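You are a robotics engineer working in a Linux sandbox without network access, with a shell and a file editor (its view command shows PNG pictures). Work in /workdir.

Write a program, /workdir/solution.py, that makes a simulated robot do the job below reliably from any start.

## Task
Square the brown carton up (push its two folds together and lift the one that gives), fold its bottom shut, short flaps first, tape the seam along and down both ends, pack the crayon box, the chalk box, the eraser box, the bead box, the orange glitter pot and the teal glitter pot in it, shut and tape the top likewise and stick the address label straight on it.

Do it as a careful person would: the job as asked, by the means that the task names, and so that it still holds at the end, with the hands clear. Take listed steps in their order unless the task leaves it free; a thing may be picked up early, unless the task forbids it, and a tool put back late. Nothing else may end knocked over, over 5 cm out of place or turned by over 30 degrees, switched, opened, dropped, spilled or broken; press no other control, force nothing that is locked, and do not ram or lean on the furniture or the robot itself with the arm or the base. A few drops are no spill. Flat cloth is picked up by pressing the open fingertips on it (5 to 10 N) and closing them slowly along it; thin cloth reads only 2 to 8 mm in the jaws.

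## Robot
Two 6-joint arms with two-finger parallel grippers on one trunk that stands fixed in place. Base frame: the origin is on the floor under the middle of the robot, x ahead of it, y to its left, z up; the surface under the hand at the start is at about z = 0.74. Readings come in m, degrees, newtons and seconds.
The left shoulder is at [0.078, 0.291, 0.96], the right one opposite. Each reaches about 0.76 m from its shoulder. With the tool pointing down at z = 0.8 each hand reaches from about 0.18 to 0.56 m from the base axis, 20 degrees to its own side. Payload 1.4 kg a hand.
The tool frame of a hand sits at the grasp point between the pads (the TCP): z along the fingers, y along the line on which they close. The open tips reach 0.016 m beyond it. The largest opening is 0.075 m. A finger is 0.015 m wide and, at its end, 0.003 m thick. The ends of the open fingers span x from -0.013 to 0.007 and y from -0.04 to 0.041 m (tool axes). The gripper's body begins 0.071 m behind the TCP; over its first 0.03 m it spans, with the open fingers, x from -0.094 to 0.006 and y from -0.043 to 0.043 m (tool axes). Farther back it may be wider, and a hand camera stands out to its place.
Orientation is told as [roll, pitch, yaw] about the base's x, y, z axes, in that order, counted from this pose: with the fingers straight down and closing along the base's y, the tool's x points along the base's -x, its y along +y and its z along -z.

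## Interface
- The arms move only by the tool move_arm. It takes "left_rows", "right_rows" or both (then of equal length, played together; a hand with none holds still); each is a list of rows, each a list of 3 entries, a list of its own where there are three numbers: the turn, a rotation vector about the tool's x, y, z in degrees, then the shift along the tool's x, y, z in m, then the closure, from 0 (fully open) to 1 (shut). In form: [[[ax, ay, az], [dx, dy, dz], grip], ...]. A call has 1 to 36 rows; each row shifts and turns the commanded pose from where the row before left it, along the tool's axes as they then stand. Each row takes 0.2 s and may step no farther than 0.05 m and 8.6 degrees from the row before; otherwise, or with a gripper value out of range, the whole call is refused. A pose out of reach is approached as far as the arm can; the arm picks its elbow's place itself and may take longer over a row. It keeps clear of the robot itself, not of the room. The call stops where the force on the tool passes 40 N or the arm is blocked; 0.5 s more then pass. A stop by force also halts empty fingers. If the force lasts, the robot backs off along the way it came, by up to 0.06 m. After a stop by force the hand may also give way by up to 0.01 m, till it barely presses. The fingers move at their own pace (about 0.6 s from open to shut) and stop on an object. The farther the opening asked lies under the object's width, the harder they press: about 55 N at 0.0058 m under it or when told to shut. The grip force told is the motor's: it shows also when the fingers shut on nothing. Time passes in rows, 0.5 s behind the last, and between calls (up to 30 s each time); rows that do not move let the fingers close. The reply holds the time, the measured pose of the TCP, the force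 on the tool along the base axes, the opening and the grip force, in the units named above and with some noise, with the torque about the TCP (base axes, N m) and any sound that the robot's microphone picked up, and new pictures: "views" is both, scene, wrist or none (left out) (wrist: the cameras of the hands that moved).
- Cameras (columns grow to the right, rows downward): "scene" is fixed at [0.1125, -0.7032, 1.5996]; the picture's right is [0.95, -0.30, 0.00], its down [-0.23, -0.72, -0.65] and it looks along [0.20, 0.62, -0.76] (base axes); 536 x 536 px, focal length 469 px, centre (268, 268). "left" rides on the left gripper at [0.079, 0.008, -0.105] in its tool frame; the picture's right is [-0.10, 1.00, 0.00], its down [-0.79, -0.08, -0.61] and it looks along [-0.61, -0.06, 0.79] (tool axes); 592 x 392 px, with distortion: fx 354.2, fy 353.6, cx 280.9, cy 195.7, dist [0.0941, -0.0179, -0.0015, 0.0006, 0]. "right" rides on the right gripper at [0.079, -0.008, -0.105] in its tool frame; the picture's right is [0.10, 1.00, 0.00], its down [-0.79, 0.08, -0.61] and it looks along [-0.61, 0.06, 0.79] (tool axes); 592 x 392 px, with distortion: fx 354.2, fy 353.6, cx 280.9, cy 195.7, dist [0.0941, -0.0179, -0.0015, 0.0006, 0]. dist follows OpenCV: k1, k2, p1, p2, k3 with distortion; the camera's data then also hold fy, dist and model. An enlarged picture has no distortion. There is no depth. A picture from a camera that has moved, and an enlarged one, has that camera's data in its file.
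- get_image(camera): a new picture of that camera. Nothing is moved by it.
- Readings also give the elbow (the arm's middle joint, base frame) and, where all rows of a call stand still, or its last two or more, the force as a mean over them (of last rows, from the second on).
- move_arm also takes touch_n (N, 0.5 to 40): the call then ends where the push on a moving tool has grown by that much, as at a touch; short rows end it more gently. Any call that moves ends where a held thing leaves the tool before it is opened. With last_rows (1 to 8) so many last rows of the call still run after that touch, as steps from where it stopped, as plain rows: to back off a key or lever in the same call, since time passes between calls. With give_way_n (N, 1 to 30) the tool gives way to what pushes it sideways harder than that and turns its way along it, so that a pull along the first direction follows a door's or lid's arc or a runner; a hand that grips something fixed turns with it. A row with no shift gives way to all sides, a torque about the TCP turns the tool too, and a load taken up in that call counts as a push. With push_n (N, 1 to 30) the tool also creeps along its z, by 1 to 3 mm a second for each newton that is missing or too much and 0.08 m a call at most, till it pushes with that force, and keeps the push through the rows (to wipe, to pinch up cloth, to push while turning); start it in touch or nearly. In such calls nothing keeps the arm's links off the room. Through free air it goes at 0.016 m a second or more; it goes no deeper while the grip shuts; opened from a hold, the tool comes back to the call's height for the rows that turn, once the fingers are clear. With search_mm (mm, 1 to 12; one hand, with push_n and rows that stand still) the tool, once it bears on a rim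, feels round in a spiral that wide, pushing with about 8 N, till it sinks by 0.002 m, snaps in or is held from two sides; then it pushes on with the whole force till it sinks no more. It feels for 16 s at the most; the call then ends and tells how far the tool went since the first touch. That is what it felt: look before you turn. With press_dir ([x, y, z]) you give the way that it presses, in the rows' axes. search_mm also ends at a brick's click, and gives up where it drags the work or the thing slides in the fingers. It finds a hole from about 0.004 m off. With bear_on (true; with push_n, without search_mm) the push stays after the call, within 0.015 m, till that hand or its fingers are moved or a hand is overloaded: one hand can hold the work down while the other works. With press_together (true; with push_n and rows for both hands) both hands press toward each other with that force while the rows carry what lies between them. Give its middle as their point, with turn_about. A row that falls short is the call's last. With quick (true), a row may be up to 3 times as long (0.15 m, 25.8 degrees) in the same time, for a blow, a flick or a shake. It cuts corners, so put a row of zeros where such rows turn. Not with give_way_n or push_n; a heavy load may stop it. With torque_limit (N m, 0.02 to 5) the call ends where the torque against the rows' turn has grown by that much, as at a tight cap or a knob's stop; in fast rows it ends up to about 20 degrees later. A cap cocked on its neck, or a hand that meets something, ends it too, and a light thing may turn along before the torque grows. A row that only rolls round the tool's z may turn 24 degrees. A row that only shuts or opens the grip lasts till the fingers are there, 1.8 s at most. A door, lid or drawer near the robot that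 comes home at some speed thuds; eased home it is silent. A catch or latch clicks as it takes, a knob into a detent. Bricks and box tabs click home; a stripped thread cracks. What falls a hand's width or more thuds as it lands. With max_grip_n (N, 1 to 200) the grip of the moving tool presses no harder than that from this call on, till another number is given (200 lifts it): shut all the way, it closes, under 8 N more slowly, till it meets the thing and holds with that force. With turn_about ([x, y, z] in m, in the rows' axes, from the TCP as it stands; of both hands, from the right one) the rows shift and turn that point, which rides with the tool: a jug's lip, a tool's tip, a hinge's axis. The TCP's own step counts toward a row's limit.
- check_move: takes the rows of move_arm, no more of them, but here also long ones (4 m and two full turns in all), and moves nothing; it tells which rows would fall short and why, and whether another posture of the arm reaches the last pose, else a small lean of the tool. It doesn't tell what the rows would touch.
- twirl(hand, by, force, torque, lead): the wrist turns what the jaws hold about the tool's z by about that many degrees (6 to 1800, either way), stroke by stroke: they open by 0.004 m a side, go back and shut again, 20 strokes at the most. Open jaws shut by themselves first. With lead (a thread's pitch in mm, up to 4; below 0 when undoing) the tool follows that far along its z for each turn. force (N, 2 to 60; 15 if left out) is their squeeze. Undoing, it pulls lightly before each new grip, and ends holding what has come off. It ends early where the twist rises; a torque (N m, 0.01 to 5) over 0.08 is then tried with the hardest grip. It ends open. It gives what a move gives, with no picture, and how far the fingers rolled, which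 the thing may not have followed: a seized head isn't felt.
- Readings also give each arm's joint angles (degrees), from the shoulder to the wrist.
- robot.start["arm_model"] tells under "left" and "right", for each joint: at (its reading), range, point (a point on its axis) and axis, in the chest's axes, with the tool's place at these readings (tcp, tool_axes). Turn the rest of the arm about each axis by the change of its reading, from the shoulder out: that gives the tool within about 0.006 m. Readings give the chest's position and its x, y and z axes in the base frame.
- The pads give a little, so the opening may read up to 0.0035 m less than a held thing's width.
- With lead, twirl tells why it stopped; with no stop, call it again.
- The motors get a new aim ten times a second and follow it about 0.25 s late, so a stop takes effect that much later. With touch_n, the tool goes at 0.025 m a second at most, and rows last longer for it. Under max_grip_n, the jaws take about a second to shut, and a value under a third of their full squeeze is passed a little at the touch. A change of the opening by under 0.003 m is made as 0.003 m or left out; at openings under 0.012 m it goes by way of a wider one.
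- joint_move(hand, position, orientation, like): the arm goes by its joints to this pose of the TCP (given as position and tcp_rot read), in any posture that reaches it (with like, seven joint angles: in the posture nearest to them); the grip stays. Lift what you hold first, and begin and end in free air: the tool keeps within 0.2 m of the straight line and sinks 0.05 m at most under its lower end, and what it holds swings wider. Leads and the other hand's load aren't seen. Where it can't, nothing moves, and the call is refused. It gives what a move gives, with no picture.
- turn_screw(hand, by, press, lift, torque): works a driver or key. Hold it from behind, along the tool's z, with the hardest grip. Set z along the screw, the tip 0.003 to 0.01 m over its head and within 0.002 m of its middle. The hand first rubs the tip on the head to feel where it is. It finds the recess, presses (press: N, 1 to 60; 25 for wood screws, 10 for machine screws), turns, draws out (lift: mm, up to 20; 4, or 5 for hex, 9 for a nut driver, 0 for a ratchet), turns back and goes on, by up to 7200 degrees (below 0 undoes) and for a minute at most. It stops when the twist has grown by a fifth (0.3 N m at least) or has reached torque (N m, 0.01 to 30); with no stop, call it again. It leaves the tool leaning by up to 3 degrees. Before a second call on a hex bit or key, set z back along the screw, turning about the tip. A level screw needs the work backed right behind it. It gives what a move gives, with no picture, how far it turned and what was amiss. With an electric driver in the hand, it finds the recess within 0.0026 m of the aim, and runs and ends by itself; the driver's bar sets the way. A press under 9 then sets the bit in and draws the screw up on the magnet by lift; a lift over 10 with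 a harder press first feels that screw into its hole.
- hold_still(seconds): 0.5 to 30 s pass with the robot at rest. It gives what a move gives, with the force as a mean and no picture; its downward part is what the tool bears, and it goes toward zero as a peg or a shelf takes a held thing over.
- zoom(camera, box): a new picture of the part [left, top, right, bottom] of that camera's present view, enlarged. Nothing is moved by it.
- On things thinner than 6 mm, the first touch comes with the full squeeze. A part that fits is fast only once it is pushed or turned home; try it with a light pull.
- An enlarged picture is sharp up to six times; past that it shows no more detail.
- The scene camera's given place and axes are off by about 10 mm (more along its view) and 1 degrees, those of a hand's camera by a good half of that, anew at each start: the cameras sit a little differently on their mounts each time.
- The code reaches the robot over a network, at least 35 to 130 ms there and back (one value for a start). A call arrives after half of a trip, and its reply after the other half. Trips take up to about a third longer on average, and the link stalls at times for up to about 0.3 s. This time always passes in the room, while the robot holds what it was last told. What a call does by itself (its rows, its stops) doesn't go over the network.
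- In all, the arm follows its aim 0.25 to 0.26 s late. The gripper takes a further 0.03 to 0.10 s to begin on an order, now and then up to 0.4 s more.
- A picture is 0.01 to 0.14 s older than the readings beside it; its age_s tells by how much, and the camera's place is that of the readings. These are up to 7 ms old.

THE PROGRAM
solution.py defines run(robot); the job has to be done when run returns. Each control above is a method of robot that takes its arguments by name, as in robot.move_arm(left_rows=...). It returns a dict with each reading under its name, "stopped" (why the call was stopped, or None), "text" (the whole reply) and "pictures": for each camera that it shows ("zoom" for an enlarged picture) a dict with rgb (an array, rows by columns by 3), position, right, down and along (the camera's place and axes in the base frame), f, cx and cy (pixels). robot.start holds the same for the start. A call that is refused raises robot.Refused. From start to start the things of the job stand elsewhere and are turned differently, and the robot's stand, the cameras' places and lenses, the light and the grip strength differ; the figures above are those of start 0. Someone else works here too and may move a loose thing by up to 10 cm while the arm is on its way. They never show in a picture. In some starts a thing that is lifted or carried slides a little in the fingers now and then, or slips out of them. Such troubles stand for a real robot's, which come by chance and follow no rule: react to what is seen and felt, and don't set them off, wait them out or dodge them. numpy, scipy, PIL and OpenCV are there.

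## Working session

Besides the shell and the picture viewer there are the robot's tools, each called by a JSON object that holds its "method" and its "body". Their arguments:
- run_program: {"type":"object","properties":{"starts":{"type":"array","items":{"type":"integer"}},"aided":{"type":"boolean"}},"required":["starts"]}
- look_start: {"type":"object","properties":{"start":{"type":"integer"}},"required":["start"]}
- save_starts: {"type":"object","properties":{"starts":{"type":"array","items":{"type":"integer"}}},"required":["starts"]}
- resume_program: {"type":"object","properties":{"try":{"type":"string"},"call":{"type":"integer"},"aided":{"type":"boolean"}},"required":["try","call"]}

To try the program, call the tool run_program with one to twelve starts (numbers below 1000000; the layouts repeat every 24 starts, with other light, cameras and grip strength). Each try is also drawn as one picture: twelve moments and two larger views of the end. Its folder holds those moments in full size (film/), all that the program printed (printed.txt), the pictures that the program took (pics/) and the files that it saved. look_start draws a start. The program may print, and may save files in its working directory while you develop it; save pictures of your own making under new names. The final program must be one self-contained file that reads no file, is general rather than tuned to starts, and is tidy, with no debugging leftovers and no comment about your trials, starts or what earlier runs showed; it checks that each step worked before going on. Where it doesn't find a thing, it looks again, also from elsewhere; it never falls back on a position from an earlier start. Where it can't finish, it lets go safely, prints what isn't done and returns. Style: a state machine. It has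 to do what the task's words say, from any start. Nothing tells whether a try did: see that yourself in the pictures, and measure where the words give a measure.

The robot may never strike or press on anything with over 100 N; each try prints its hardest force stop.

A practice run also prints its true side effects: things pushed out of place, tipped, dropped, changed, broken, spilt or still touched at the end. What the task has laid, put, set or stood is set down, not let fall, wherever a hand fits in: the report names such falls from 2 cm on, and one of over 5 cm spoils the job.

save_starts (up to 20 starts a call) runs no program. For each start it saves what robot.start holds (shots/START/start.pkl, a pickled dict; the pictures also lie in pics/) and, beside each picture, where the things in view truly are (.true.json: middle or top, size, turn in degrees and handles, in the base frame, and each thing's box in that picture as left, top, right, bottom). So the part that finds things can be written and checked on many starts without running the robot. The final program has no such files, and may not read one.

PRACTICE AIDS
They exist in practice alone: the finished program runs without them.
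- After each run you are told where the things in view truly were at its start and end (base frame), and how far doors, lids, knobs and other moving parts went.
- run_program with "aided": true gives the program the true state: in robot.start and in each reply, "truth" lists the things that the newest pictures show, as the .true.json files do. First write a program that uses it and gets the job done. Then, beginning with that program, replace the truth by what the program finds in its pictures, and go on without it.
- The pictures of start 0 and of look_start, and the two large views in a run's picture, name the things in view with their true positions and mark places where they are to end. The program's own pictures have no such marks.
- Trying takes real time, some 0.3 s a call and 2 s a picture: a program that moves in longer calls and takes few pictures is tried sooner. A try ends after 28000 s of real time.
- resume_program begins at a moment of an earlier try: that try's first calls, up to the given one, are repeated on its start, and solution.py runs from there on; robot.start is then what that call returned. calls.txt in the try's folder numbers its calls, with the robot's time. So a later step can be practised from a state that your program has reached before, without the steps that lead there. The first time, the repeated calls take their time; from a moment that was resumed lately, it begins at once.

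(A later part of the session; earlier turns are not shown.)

```bash
cd /workdir && wc -l src/*.py dev/devlib.py && cat src/a_head.py src/b_arm.py
```

```text
  136 src/a_head.py
  221 src/b_arm.py
  133 src/c_cam.py
  361 src/d_body.py
  171 src/e_flat.py
   76 src/f_carton.py
  198 src/g2_flaps.py
  129 src/g3_tape.py
   39 src/g4_turn.py
  170 src/g5_pack.py
   47 src/h_job.py
  133 dev/devlib.py
 1814 total
"""Erect, tape, pack, close and label a carton with two soft arms.

The job is a state machine (class Job). The arms first calibrate themselves on the flat carton.
Lengths are in metres, angles in degrees, places in the robot's base frame.
"""
import re
from collections import namedtuple

import cv2
import numpy as np
from scipy import ndimage
from scipy.optimize import least_squares
from scipy.spatial.transform import Rotation, Slerp

X, Y, Z = np.eye(3)
HANDS = ("left", "right")
SIDE = {"left": 1.0, "right": -1.0}
TABLE = 0.74


class Trouble(Exception):
    """A step did not work and could not be put right."""


# ---------------------------------------------------------------- geometry

def vec(*numbers):
    return np.array(numbers, float)


def norm(v):
    return float(np.linalg.norm(v))


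def unit(v):
    return np.asarray(v, float) / (np.linalg.norm(v, axis=-1, keepdims=True) + 1e-12)


def dot(a, b):
    return (a * b).sum(-1)


def sin(degrees):
    return np.sin(np.radians(degrees))


def cos(degrees):
    return np.cos(np.radians(degrees))


def angle_of(x, y):
    return np.degrees(np.arctan2(y, x))


def heading(v):
    return float(angle_of(v[0], v[1]))


def wrap(angle, period=360.0):
    return (angle + period / 2) % period - period / 2


def rot(axis, degrees):
    x, y, z = unit(axis)
    cross = np.array([[0, -z, y], [z, 0, -x], [-y, x, 0]])
    return np.eye(3) + sin(degrees) * cross + (1 - cos(degrees)) * cross @ cross


def rotvec(R):
    return np.degrees(Rotation.from_matrix(R).as_rotvec())


def from_rotvec(v):
    return rot(v, norm(v))


def axes(z, x=None, y=None):
    """Right-handed axes from the z axis and a hint for one of the others."""
    z = unit(z)
    y = unit(np.cross(z, x)) if x is not None else unit(np.asarray(y, float) - np.dot(y, z) * z)
    return np.column_stack([np.cross(y, z), y, z])


class Pose(namedtuple("Pose", "p R")):
    """A place and a turn. `a @ b` chains poses, `a @ points` maps points out of the frame."""

    def __matmul__(self, other):
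        if isinstance(other, Pose):
            return Pose(self.p + self.R @ other.p, self.R @ other.R)
        return self.p + np.asarray(other, float) @ self.R.T

    def inverse(self):
        return Pose(-self.R.T @ self.p, self.R.T)

    def local(self, points):
        return (np.asarray(points, float) - self.p) @ self.R

    def shifted(self, by):
        return Pose(self.p + by, self.R)

    def turned(self, R, about):
        return Pose(about + R @ (self.p - about), R @ self.R)

    def toward(self, other, part):
        turn = from_rotvec(part * rotvec(self.R.T @ other.R))
        return Pose(self.p + part * (other.p - self.p), self.R @ turn)

    @property
    def yaw(self):
        return heading(self.R[:, 0])


def stack(poses):
    return Pose(np.array([pose.p for pose in poses]), np.array([pose.R for pose in poses]))


def level(x, y, z, yaw):
    return Pose(vec(x, y, z), rot(Z, yaw))


Block = namedtuple("Block", "pose half")


def block(frame, low, high):
    """The box between two corners of a frame."""
    low, high = np.asarray(low, float), np.asarray(high, float)
    return Block(Pose(frame @ ((low + high) / 2), frame.R), np.abs(high - low) / 2)


def distance_to(box, points):
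    beyond = np.abs(box.pose.local(points)) - box.half
    return np.linalg.norm(np.maximum(beyond, 0), axis=-1) + np.minimum(beyond.max(-1), 0)


BASE = level(0, 0, 0, 0)


# ---------------------------------------------------------------- the arms

DOWN = np.diag([-1.0, 1.0, -1.0])
TIP = vec(-0.003, 0, 0.016)
WIDEST = 0.075
LIMITS = vec((-148, 173), (-88, 118), (2, 175), (-88, 88), (2, 178), (-118, 118))
FRICTION = vec(0.25, 1.05, 0.9, 1.05, 0.95, 0.9)
WIND_UP = 0.075
STIFFNESS = np.radians(vec(80, 80, 80, 10, 10, 10))

# An arm's errors: joint zeros, shift and tilt of its foot, sag of four joints under their load,
# shift and tilt of its camera. The usual values, and how far they may lie from them.
USUAL_ERRORS = vec(0, 0, .3, 1.2, .8, 0, .006, 0, 0, 0, -.8, 0, .06, .04, .45, .9, 0, 0, 0, 0, 0, 0)
ERROR_SPREAD = vec(.3, .8, .6, 1.5, 1.5, 6, .006, .005, .005, .5, .6, .3, .06, .08, .2, .4,
                   .005, .005, .005, .45, .45, .45)

# Balls that cover the hand, in the tool's axes: x, y, z, radius.
FINGER_BALLS = vec((-.003, .002, .008, .008), (-.002, .004, -.008, .008), (-.017, .004, -.009, .008),
                   (-.005, .008, -.026, .011), (-.029, .007, -.028, .011), (-.008, .012, -.05, .014),
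                   (-.042, .011, -.045, .013), (-.063, .011, -.055, .012), (-.082, .011, -.061, .011))
TIP_BALLS = [9, 10, 11, 18, 19, 20]
PALM_BALLS = vec(*[(x, y, -.086, .017) for x in (-.009, -.044, -.079) for y in (-.031, 0, .031)],
                 (-.044, 0, -.125, .036), (-.082, 0, -.118, .018), (.018, 0, -.122, .011),
                 (.046, 0, -.12, .011), (.082, 0, -.116, .021))


def chain(hand, q):
    """Tool places, tool axes, points along the links and joint loads for rows of joint angles."""
    s = SIDE[hand]
    q = np.atleast_2d(q)[:, :, None]
    out = cos(q[:, 0]) * X - s * sin(q[:, 0]) * Y
    across = np.cross(Z, out)

    def pitched(angle):
        return cos(angle) * out - sin(angle) * Z, sin(angle) * out + cos(angle) * Z

    shoulder = vec(.06, .3 * s, .96) + .02 * out
    elbow = shoulder + .264 * pitched(q[:, 1])[1]
    ahead, above = pitched(q[:, 1] + q[:, 2] - 90)
    wrist = elbow + .245 * ahead + .06 * above
    link, up = pitched(q[:, 1] + q[:, 2] + q[:, 3] - 90)
    knuckle = wrist + .074 * link
    swing, roll = s * (q[:, 4] - 90), -s * q[:, 5]
    z = cos(swing) * link + sin(swing) * across
    side = cos(swing) * across - sin(swing) * link
    x = sin(roll) * side - cos(roll) * up
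    p = knuckle + .1663 * z + .044 * x
    masses = [(1, 1.47, (shoulder + elbow) / 2), (2, .98, (elbow + wrist) / 2),
              (3, .47, .3 * wrist + .7 * knuckle), (4, 1.0, knuckle + .052 * z)]
    joints = [(1, shoulder, across), (2, elbow, across), (3, wrist, across), (4, knuckle, s * up)]
    loads = [sum((np.cross(middle - at, -9.81 * mass * Z) * axis).sum(1)
                 for link_number, mass, middle in masses if link_number >= number)
             for number, at, axis in joints]
    links = [shoulder, elbow, elbow + .06 * above, wrist, knuckle, knuckle + .055 * up]
    return p, np.stack([x, np.cross(z, x), z], -1), np.stack(links, 1), np.stack(loads, 1)


def joint_angles(hand, pose):
    """The joint angles (elbow up) of one or many tool poses; beyond reach the elbow leaves its range."""
    s = SIDE[hand]
    x, z = pose.R[..., 0], pose.R[..., 2]
    knuckle = pose.p - .1663 * z - .044 * x - vec(.06, .3 * s, .96)
    out = unit(knuckle * vec(1, 1, 0))
    across = np.cross(Z, out)
    link = unit(z - dot(z, across)[..., None] * across)
    wrist = knuckle - .074 * link - .02 * out
    upper, fore = .264, np.hypot(.245, .06)
    span = (dot(wrist, wrist) - upper ** 2 - fore ** 2) / (2 * upper * fore)
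    bend = np.degrees(np.arccos(np.clip(span, -1, 1)))
    q2 = angle_of(wrist[..., 2], dot(wrist, out)) - angle_of(upper + fore * cos(bend), fore * sin(bend))
    q3 = bend + angle_of(.245, .06) - 100 * np.maximum(span - 1, 0)
    q4 = wrap(angle_of(dot(link, out), -link[..., 2]) - q2 - q3 + 90)
    q5 = 90 + s * angle_of(dot(z, link), dot(z, across))
    under = np.cross(across, link)
    q6 = -s * angle_of(dot(under, x), dot(np.cross(under, x), z))
    return np.stack([-s * angle_of(out[..., 0], out[..., 1]), q2, q3, q4, q5, q6], -1)


def levers(hand, q, point):
    """Joint torques (rows) for a newton along each base axis (columns) at a point of the tool."""
    p, R, _, _ = chain(hand, q + .01 * np.vstack([np.zeros(6), np.eye(6)]))
    places = p + R @ point
    return (places[1:] - places[0]) / np.radians(.01)


def room_in_joints(q):
    """Degrees left to the nearest joint stop, to a straight elbow or to a locked wrist."""
    q = np.asarray(q)
    stops = np.minimum(q - LIMITS[:, 0], LIMITS[:, 1] - q).min(-1)
    return np.minimum(stops, np.minimum((q[..., 2] - 24) / 2, 78 - np.abs(q[..., 4] - 90)))


def foot_error(hand, errors):
    foot, tilt = vec(.06, .3 * SIDE[hand], .919), from_rotvec(errors[9:12])
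    return Pose(foot - tilt @ foot + errors[6:9], tilt)


def joint_errors(hand, q, errors):
    return errors[:6] + np.pad(errors[12:16] * chain(hand, q)[3], ((0, 0), (1, 1)))


def true_chain(hand, q, errors):
    """Where the tool and the links really are at these motor angles."""
    p, R, links, _ = chain(hand, q + joint_errors(hand, q, errors))
    foot = foot_error(hand, errors)
    return foot @ p, foot.R @ R, foot @ links


def read_pose(reply, hand):
    turn = Rotation.from_euler("xyz", reply[hand + "_tcp_rot"], degrees=True).as_matrix()
    return Pose(np.array(reply[hand + "_position"], float), turn @ DOWN)


def pointing(toward, tilt, roll=0.0):
    """Tool axes: straight down, then tilted so that the fingers point toward a heading, then rolled."""
    return rot(Z, toward) @ rot(Y, -tilt) @ DOWN @ rot(Z, roll)


def tip_at(point, R):
    """The tool pose that puts the middle between the fingertips at a point."""
    return Pose(np.asarray(point, float) - R @ TIP, R)


def drawn_back(pose, distance):
    return pose.shifted(-distance * pose.R[:, 2])


def closure(width):
    return float(np.clip(1 - width / WIDEST, 0, 1))


class Arm:
    """One arm: its calibration, its last readings and what it was last told."""

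    def __init__(self, hand, reply):
        self.hand = hand
        self.errors = USUAL_ERRORS.copy()
        self.sent = read_pose(reply, hand)
        self.q = self.aim = joint_angles(hand, self.sent)
        self.lead = self.bias = np.zeros(6)
        self.force = np.zeros(3)
        self.carry()
        self.width = reply[hand + "_gripper_width"]
        self.grip = closure(self.width)
        picture = reply["pictures"][hand]
        self.mount = self.sent.inverse() @ Camera(picture).pose

    def read(self, reply):
        self.q = joint_angles(self.hand, read_pose(reply, self.hand))
        self.width = reply[self.hand + "_gripper_width"]

    def carry(self, held=None, balls=np.zeros((0, 4)), weight=0.0, weight_at=np.zeros(3)):
        """Note what the hand holds: its frame in the tool's axes, balls that cover it and its weight."""
        frame = BASE if held is None else held
        self.held, self.load = held, np.c_[frame @ balls[:, :3], balls[:, 3]]
        self.weight, self.weight_at, self.presses_at = weight, frame @ weight_at, TIP

    def pose_at(self, q):
        p, R, _ = true_chain(self.hand, q, self.errors)
        return Pose(p[0], R[0])

    @property
    def strain(self):
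        """How far each motor is behind its command."""
        return self.aim + self.lead + self.bias - self.q

    def bias_for(self, q, force):
        """How far beyond these angles the soft motors must be sent to bear the load and press."""
        if not self.weight and not force.any():
            return np.zeros(6)
        return (levers(self.hand, q, self.presses_at) @ force
                + levers(self.hand, q, self.weight_at)[:, 2] * self.weight) / STIFFNESS

    def force_for(self, deflection):
        """The force at the pressing point that best explains so much give in the motors."""
        per_newton = levers(self.hand, self.q, self.presses_at) / STIFFNESS[:, None]
        return np.linalg.lstsq(per_newton / FRICTION[:, None], deflection / FRICTION, rcond=None)[0]

    @property
    def felt(self):
        """The force with which the hand presses."""
        return self.force_for(self.strain - self.bias_for(self.q, np.zeros(3)))

    @property
    def wanting(self):
        """The further force that would bring the hand to its aim."""
        return self.force_for(self.aim - self.q + WIND_UP * self.strain)

    @property
    def pose(self):
        return self.pose_at(self.q - WIND_UP * self.strain)

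    @property
    def aimed(self):
        return self.pose_at(self.aim)

    @property
    def tip(self):
        return self.pose @ TIP

    def angles(self, pose):
        """The motor angles that really bring the tool to a pose, or to each of a stack of poses."""
        foot = foot_error(self.hand, self.errors).inverse()
        q = joint_angles(self.hand, Pose(foot @ pose.p, foot.R @ pose.R))
        return q - joint_errors(self.hand, q.reshape(-1, 6), self.errors).reshape(q.shape)

    def room(self, *poses):
        return float(room_in_joints(self.angles(stack(poses))).min())

    def balls(self, q, width=None):
        """Middles (rows by balls by 3) and radii of balls that cover the arm and its load."""
        p, R, links = true_chain(self.hand, q, self.errors)
        finger = FINGER_BALLS + vec(0, (self.width if width is None else width) / 2, 0, 0)
        tool = np.vstack([finger, finger * vec(1, -1, 1, 1), PALM_BALLS, self.load])
        spots = [(0, 1, .5, .05), (0, 1, .8, .05), (1, 2, .3, .06), (2, 3, .25, .04), (2, 3, .5, .04),
                 (2, 3, .75, .04), (2, 3, 1, .045), (3, 4, 1, .038), (4, 5, 1, .04)]
        along = np.stack([links[:, a] + part * (links[:, b] - links[:, a]) for a, b, part, _ in spots], 1)
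        middles = np.concatenate([along, p[:, None] + np.einsum("nij,kj->nki", R, tool[:, :3])], 1)
        return middles, np.r_[[spot[3] for spot in spots], tool[:, 3]]
```

```bash
cd /workdir && cat src/d_body.py
```

```text
# ---------------------------------------------------------------- moving and looking

STAND = block(BASE, (-.16, -.44, .5), (.16, .44, .935))
MAST = block(BASE, (-.16, -.05, .8), (-.03, .05, 1.7))
CLUTTER = block(BASE, (.15, -1, .5), (1.2, 1, .80))
PARK = {hand: Pose(vec(.24, .56 * SIDE[hand], .95), rot(Z, 40 * SIDE[hand]) @ DOWN) for hand in HANDS}
TABLE_TOP = block(BASE, (.15, -1, .5), (1.2, 1, TABLE))
ELBOW_ROOM, FREE_AIR = .025, .022
FREE = np.zeros(3)
ATTITUDES = np.array([pointing(toward, tilt, roll) for toward in range(-120, 121, 20) for tilt in (12, 24, 36, 48, 60, 72)
                      for roll in range(-180, 180, 30)])


def crowding(rooms, enough=18):
    """The cost of the poses on a way (last axis) that have less than enough room."""
    return (np.maximum(enough - rooms, 0) ** 2).sum(-1)


class Body:
    """Both arms and the cameras, worked in true coordinates."""

    def __init__(self, robot):
        self.robot = robot
        self.arms = {hand: Arm(hand, robot.start) for hand in HANDS}
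        self.left, self.right = self.arms["left"], self.arms["right"]
        self.scene = Camera(robot.start["pictures"]["scene"])
        self.scene.rgb = self.scene.rgb[:, :, :1]
        self.scene_error = BASE
        self.gains = {name: np.ones(3) for name in HANDS + ("scene",)}
        self.things = {"card": block(BASE, (.64, -.4, .7), (1.2, .4, 1.08))}
        self.random = np.random.default_rng(1)
        self.interrupted = None

    def read(self, reply):
        for arm in self.arms.values():
            arm.read(reply)
        return reply

    def other(self, hand):
        return self.right if hand == "left" else self.left

    def play(self, paths, **options):
        """Run rows of (motor angles, grip, force) for one or both hands; tell whether all of them ran.

        Each joint is told a little more than wanted, to make up for its friction."""
        count = max(len(path) for path in paths.values())
        commands = {hand: [] for hand in paths}
        for hand, path in paths.items():
            arm = self.arms[hand]
            aim, lead = arm.aim, arm.lead
            for q, grip, force in list(path) + [path[-1]] * (count - len(path)):
                pushed = np.clip(lead + 4 * (q - aim), np.minimum(lead, -FRICTION), np.maximum(lead, FRICTION))
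                aim, lead, bias = q, pushed, arm.bias_for(q, force)
                p, R, _, _ = chain(hand, np.clip(aim + lead + bias, LIMITS[:, 0] + .5, LIMITS[:, 1] - .5))
                commands[hand].append((Pose(p[0], R[0]), grip, aim, lead, bias, force))
        steps, origins = {hand: [] for hand in paths}, []
        for k in range(count):
            spans = {hand: (commands[hand][k - 1][0] if k else self.arms[hand].sent, commands[hand][k][0])
                     for hand in paths}
            parts = int(max(max(norm(b.p - a.p) / .0495, norm(rotvec(a.R.T @ b.R)) / 8.5)
                            for a, b in spans.values())) + 1
            origins += [k] * parts
            for hand, (a, b) in spans.items():
                steps[hand] += [(a.toward(b, (n + 1) / parts),) + commands[hand][k][1:] for n in range(parts)]
        for first in range(0, len(origins), 36):
            if self.send({hand: rows[first:first + 36] for hand, rows in steps.items()}, options):
                continue
            emptied = re.search(r"row (\d+).*the held thing left", self.interrupted)
            if not emptied:
                return False
            done = origins[min(first + int(emptied.group(1)), len(origins)) - 1]
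            return self.play({hand: path[min(done, len(path) - 1):] for hand, path in paths.items()}, **options)
        return True

    def send(self, steps, options):
        arguments = dict(options)
        for hand, rows in steps.items():
            arm = self.arms[hand]
            arguments[hand + "_rows"] = []
            for pose, arm.grip, arm.aim, arm.lead, arm.bias, arm.force in rows:
                step = arm.sent.inverse() @ pose
                arguments[hand + "_rows"].append([rotvec(step.R).tolist(), step.p.tolist(), float(arm.grip)])
                arm.sent = pose
        reply = self.read(self.robot.move_arm(**arguments))
        self.interrupted = reply["stopped"] or ("out of reach" if "out of reach" in reply["text"] else None)
        if self.interrupted:
            for hand in steps:
                arm = self.arms[hand]
                arm.sent, arm.aim, arm.force = read_pose(reply, hand), arm.q, np.zeros(3)
                arm.lead = arm.bias = np.zeros(6)
        return not self.interrupted

    def move(self, left=None, right=None, speed=.15, spin=35, **options):
        """Take the hands through poses in straight lines, in step with each other.

        An entry is a pose, a grip, a force to press with, or a tuple of these."""
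        ways = {hand: way if isinstance(way, list) else [way]
                for hand, way in (("left", left), ("right", right)) if way is not None}
        paths = {hand: [] for hand in ways}
        now = {hand: [self.arms[hand].aimed, self.arms[hand].grip, self.arms[hand].force] for hand in ways}
        for k in range(max(len(way) for way in ways.values())):
            goals = {hand: list(now[hand]) for hand in ways}
            for hand, way in ways.items():
                entry = way[min(k, len(way) - 1)]
                for part in entry if type(entry) is tuple else [entry]:
                    goals[hand][0 if isinstance(part, Pose) else 1 + np.ndim(part)] = part
            rows = int(max(max(norm(goals[hand][0].p - now[hand][0].p) / speed,
                               norm(rotvec(now[hand][0].R.T @ goals[hand][0].R)) / spin,
                               norm(goals[hand][2] - now[hand][2]) / 12)
                           for hand in ways) * 5 - 1e-3) + 1
            for hand, (goal, grip, force) in goals.items():
                start, _, before = now[hand]
                paths[hand] += [(self.arms[hand].angles(start.toward(goal, part)), grip,
                                 before + part * (force - before)) for part in np.arange(1, rows + 1) / rows]
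            now = goals
        for hand, path in paths.items():
            if room_in_joints([row[0] for row in path]).min() < min(-3, room_in_joints(self.arms[hand].aim) - 1):
                raise Trouble(f"the {hand} arm cannot reach")
        return self.play(paths, **options)

    def settle(self, *hands, within=.0015, tries=3):
        """In free air, work off what friction and load have left of the way."""
        for _ in range(tries):
            paths = {}
            for arm in (self.arms[hand] for hand in hands):
                pose, aimed = arm.pose, arm.aimed
                if norm(pose.p - aimed.p) + .002 * norm(rotvec(pose.R.T @ aimed.R)) > within + .001:
                    short = arm.aim - arm.q + WIND_UP * arm.strain
                    way = np.sign(short)
                    enough = np.maximum(way * arm.lead + np.abs(short), np.minimum(
                        .85 * FRICTION, way * arm.strain + 1.7 * FRICTION))
                    arm.lead = np.where(np.abs(short) > .12, way * np.minimum(enough, 4 + arm.weight), arm.lead)
                    paths[arm.hand] = [(arm.aim, arm.grip, arm.force)] * 2
            if not paths or not self.play(paths):
                return

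    def bear(self, hand, way, most=5.0, speed=.06):
        """Go through (pose, force) steps against something that yields, pressing harder where the hand lags."""
        more = np.zeros(3)
        for pose, force in way:
            self.move(**{hand: (pose, force + more)}, speed=speed)
            more = more + .7 * self.arms[hand].wanting
            more *= min(1, most / (norm(more) + 1e-9))

    def shut(self, hand, force=200):
        """Close the jaws with at most this force, and wait until they are at rest."""
        for _ in range(4):
            before = self.arms[hand].width
            self.move(**{hand: [1] * 3}, max_grip_n=force)
            if before - self.arms[hand].width < .001:
                return

    def wait(self, seconds):
        self.read(self.robot.hold_still(seconds=seconds))

    def clearance(self, hand, q, obstacles, partner=None, width=None, touched=()):
        """For each row of motor angles, the least distance of the arm and its load from things.

        Only the fingertips may meet what is `touched`; `partner` is the other arm's motor angles."""
        middles, radii = self.arms[hand].balls(q, width)
        gaps = [(distance_to(box, middles) - radii).min(1) for box in obstacles]
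        gaps += [np.delete(distance_to(box, middles) - radii, TIP_BALLS, 1).min(1) + .004 for box in touched]
        slim = np.minimum(radii[4:], .022)
        gaps += [(distance_to(box, middles[:, 4:]) - slim).min(1) for box in (STAND, MAST)]
        own = np.linalg.norm(middles[:, 9:, None] - middles[:, None, :3], axis=-1)
        gaps.append((own - radii[9:, None] - radii[:3]).min((1, 2)) - .04)
        if partner is not None:
            theirs, their_radii = self.other(hand).balls(partner)
            apart = np.linalg.norm(middles[:, :, None] - theirs[0], axis=-1)
            gaps.append((apart - radii[:, None] - their_radii).min((1, 2)) - ELBOW_ROOM)
        return np.min(gaps, 0)

    def ease(self, hand, poses, obstacles=(), **more):
        """For a stack of poses: the room at each, in degrees or millimetres, whichever is less."""
        q = self.arms[hand].angles(poses)
        room = room_in_joints(q)
        hopeful = room > -5
        if hopeful.any():
            room[hopeful] = np.minimum(room[hopeful], 1000 * self.clearance(hand, q[hopeful], obstacles, **more) + 5)
        return room

    def easiest(self, hand, ways, obstacles=(), **more):
        """For ways of equally many poses: the least room on each."""
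        poses = stack([pose for way in ways for pose in way])
        return self.ease(hand, poses, obstacles, **more).reshape(len(ways), -1).min(1)

    def attitude(self, hand, points, obstacles, touched, partners, enough=18):
        """The tool axes with the most room for shut fingertips at these points, wherever the other arm is."""
        rooms = [self.ease(hand, tip_at(point, ATTITUDES), obstacles, width=0, touched=touched) for point in points]
        chosen = np.argsort(-np.min(rooms, 0))[:250]
        rooms = [room[chosen] for room in rooms] + [
            self.ease(hand, tip_at(points[-1], ATTITUDES[chosen]), width=0, partner=q) for q in partners]
        best = np.argmin(crowding(np.transpose(rooms), enough) + 30 * ATTITUDES[chosen, 2, 2])
        log("  attitude", hand, ints(np.array(rooms)[:, best]), ints(100 * ATTITUDES[chosen[best], :, 2]))
        return ATTITUDES[chosen[best]]

    def attitudes(self, hand, points, obstacles, touched):
        """Tool axes for shut fingertips at each of these points, with room at each and little turning between."""
        turns = np.degrees(np.arccos(np.clip((np.einsum("aij,bij->ab", ATTITUDES, ATTITUDES) - 1) / 2, -1, 1)))
        cost, choices, rooms = 30 * ATTITUDES[:, 2, 2], [], []
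        for point in points:
            steps = cost + .04 * turns ** 2
            choices.append(steps.argmin(1))
            rooms.append(self.ease(hand, tip_at(point, ATTITUDES), obstacles, width=0, touched=touched))
            cost = steps.min(1) + crowding(rooms[-1][:, None])
        chosen = [cost.argmin()]
        for choice in choices[:0:-1]:
            chosen.insert(0, choice[chosen[0]])
        log("  attitudes", hand, ints([r[c] for r, c in zip(rooms, chosen)]), [ints(100 * ATTITUDES[c, :, 2]) for c in chosen])
        return ATTITUDES[chosen]

    @property
    def outlines(self):
        """What a hand in free air keeps away from."""
        return [CLUTTER, *(getattr(thing, "hull", thing) for thing in self.things.values())]

    @property
    def surroundings(self):
        """All things but the carton."""
        return [thing for name, thing in self.things.items() if name != "carton"]

    @property
    def solids(self):
        """The same in detail, for a hand that is in among it."""
        return [TABLE_TOP, *(part for thing in self.things.values() for part in getattr(thing, "panels", [thing]))]

    def way_out(self, hand, q, width=None):
        """Motor angles of a short straight way from these angles into free air."""
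        arm, more = self.arms[hand], dict(partner=self.other(hand).q, width=width)
        if self.clearance(hand, q[None], self.outlines, **more)[0] > FREE_AIR:
            return q[None]
        pose, count = arm.pose_at(q), 1500
        mix, scatter, length = self.random.uniform((0, 0, .015), (1, 1, .2), (count, 3)).T[:, :, None]
        shift = length * unit(mix * Z - (1 - mix) * pose.R[:, 2] + .5 * scatter * self.random.normal(size=(count, 3)))
        turn = 2.5 * length * scatter * self.random.normal(size=(count, 3))

        def angles(chosen, parts):
            R = Rotation.from_rotvec((turn[chosen, None] * parts[:, None] ** 2).reshape(-1, 3)).as_matrix()
            tips = pose @ TIP + (shift[chosen, None] * parts[:, None]).reshape(-1, 3)
            return arm.angles(tip_at(tips, R @ pose.R))

        least_room = min(3.0, room_in_joints(q))
        ends = angles(np.arange(count), np.ones(1))
        lack = np.maximum(FREE_AIR - self.clearance(hand, ends, self.outlines, **more),
                          .01 * (least_room - room_in_joints(ends))).clip(0)
        cost = length[:, 0] + .1 * np.linalg.norm(turn, axis=1) + 20 * lack
        chosen, parts = np.argsort(cost)[:160], np.linspace(0, 1, 11)
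        ways = angles(chosen, parts)
        gaps = self.clearance(hand, ways, self.solids, **more).reshape(len(chosen), -1)
        wanted = np.minimum(.015, gaps[:, :1] + .25 * length[chosen] * parts)
        lack = np.maximum(wanted - gaps, .01 * (least_room - room_in_joints(ways).reshape(gaps.shape))).max(1)
        best = np.argmin(cost[chosen] + 20 * lack)
        if lack[best] > .004 or cost[chosen[best]] > .25: log("way_out", hand, "lack %.3f cost %.2f start %.3f" % (lack[best], cost[chosen[best]], gaps[0, 0]))
        return ways.reshape(len(chosen), -1, 6)[best]

    def route(self, hand, start, goal, width=None):
        """Motor angles of a way through free air: straight, or by one or two stops."""
        more = dict(obstacles=self.outlines, partner=self.other(hand).q, width=width)
        ends = np.array([start, goal])
        at_ends = self.clearance(hand, ends, **more) - .003
        room = min(3.0, *room_in_joints(ends))

        def shortfall(stops):
            q = np.vstack([np.linspace(a, b, int(np.abs(b - a).max() / 2.5) + 2) for a, b in zip(stops, stops[1:])])
            wanted = np.minimum(.03, (at_ends + .0007 * np.abs(q[:, None] - ends).max(-1)).min(1))
            return max((wanted - self.clearance(hand, q, **more)).max(), .01 * (room - room_in_joints(q).min()))

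        ways = [[start, goal]]
        for k in range(400):
            spread = vec(20, 22, 22, 25, 18, 10) * (.2 + k / 200)
            parts = [self.random.uniform(.15, .85)] if k % 2 else [.15, .85]
            lifted = spread * (self.random.normal(size=6) - vec(0, .7, .2, .3, 0, 0))
            ways.append([start] + [start + part * (goal - start) + lifted
                                   + .4 * spread * self.random.normal(size=6) for part in parts] + [goal])
        ways.sort(key=lambda stops: sum(norm((b - a) * vec(2, 2, 2, 1, 1, .5)) for a, b in zip(stops, stops[1:])))
        best, least = None, np.inf
        for k in range(1200):
            stops = ways[k] if k < len(ways) else [start, *(
                stop + 5 * self.random.normal(size=6) for stop in (best if len(best) > 2 else ways[1])[1:-1]), goal]
            lack = shortfall(stops)
            if lack < least:
                best, least = stops, lack
            if least <= .00001 * k:
                return best
        raise Trouble(f"no free way for the {hand} arm")

    def leave(self, hand):
        """Draw the hand out from among things."""
        return self.follow(hand, [(self.way_out(hand, self.arms[hand].aim), .45, self.arms[hand].grip)])

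    def travel(self, hand, pose, grip=None, pace=1.0):
        """Go to a pose through free air, round whatever is in the way."""
        arm = self.arms[hand]
        goal = arm.angles(pose)
        if room_in_joints(goal) < -3:
            raise Trouble(f"the {hand} arm cannot reach")
        width = None if grip is None else WIDEST * (1 - grip)
        out, into = self.way_out(hand, arm.aim), self.way_out(hand, goal, width)[::-1]
        across = self.route(hand, out[-1], into[0], None if grip is None else max(width, arm.width))
        grip = arm.grip if grip is None else grip
        return self.follow(hand, [(out, .45, arm.grip), (np.array(across), pace, grip), (into, .45, grip)])

    def follow(self, hand, legs):
        """Run legs of (stops, pace, grip), straight in the motors' angles from stop to stop."""
        path = []
        for stops, pace, grip in legs:
            if len(stops) < 2:
                continue
            q = np.vstack([np.linspace(a, b, 12, endpoint=False) for a, b in zip(stops, stops[1:])] + [stops[-1]])
            p, R, _, _ = chain(hand, q)
            turns = Rotation.from_matrix(R[:-1].transpose(0, 2, 1) @ R[1:]).magnitude()
            rows = np.max([np.linalg.norm(np.diff(p, axis=0), axis=1) / .042, np.degrees(turns) / 7.5,
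                           np.abs(np.diff(q, axis=0)).max(1) / 11], 0) / pace
            rows = np.r_[0, np.cumsum(rows)]
            times = np.r_[np.linspace(0, rows[-1], int(rows[-1]) + 2)[1:], rows[-1]]
            path += [(vec(*(np.interp(t, rows, joint) for joint in q.T)), grip, FREE) for t in times]
        return not path or self.play({hand: path})

    def approach(self, hand, pose, grip=None, back=.05):
        """Travel to where a straight run along the fingers leads to the pose."""
        for _ in range(3):
            if self.travel(hand, drawn_back(pose, back), grip):
                return self.settle(hand)
        raise Trouble(f"the {hand} arm is held up: {self.interrupted}")

    def park(self, *hands):
        for hand in hands:
            if norm(self.arms[hand].aimed.p - PARK[hand].p) > .03:
                self.travel(hand, PARK[hand])

    def eye(self, hand):
        """The true pose of a hand's camera in the tool's axes."""
        arm = self.arms[hand]
        return Pose(arm.mount.p + arm.errors[16:19], from_rotvec(arm.errors[19:22]) @ arm.mount.R)

    def look(self, name, around=None, size=.25):
        """A picture, enlarged round a point if one is given, in the table's usual colours."""
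        if around is None:
            picture = self.robot.get_image(camera=name)["pictures"][name]
        else:
            seen = self.scene.placed(self.scene_error @ self.scene.pose)
            rows, columns = seen.rgb.shape[:2]
            half = min(seen.f[0] * size / norm(around - seen.pose.p), rows / 2 - 1)
            u, v = np.clip(seen.project(around), half, vec(columns, rows) - half - 1)
            box = [int(u - half), int(v - half), int(u + half), int(v + half)]
            picture = self.robot.zoom(camera=name, box=box)["pictures"]["zoom"]
        camera = Camera(picture)
        gains = colour_gains(camera.rgb)
        if gains is not None:
            self.gains[name] = gains
        camera.rgb = camera.rgb * self.gains[name].astype(np.float32)
        if name == "scene":
            return camera.placed(self.scene_error @ camera.pose)
        return camera.placed(self.arms[name].pose @ self.eye(name))

    def viewpoint(self, hand, target, distance, R, rise=.15):
        """The tool pose with these axes whose camera has the target over the fingertips."""
        eye = self.eye(hand)
        return Pose(target - R @ (eye @ (distance * unit(vec(0, -rise, 1)))), R)
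```

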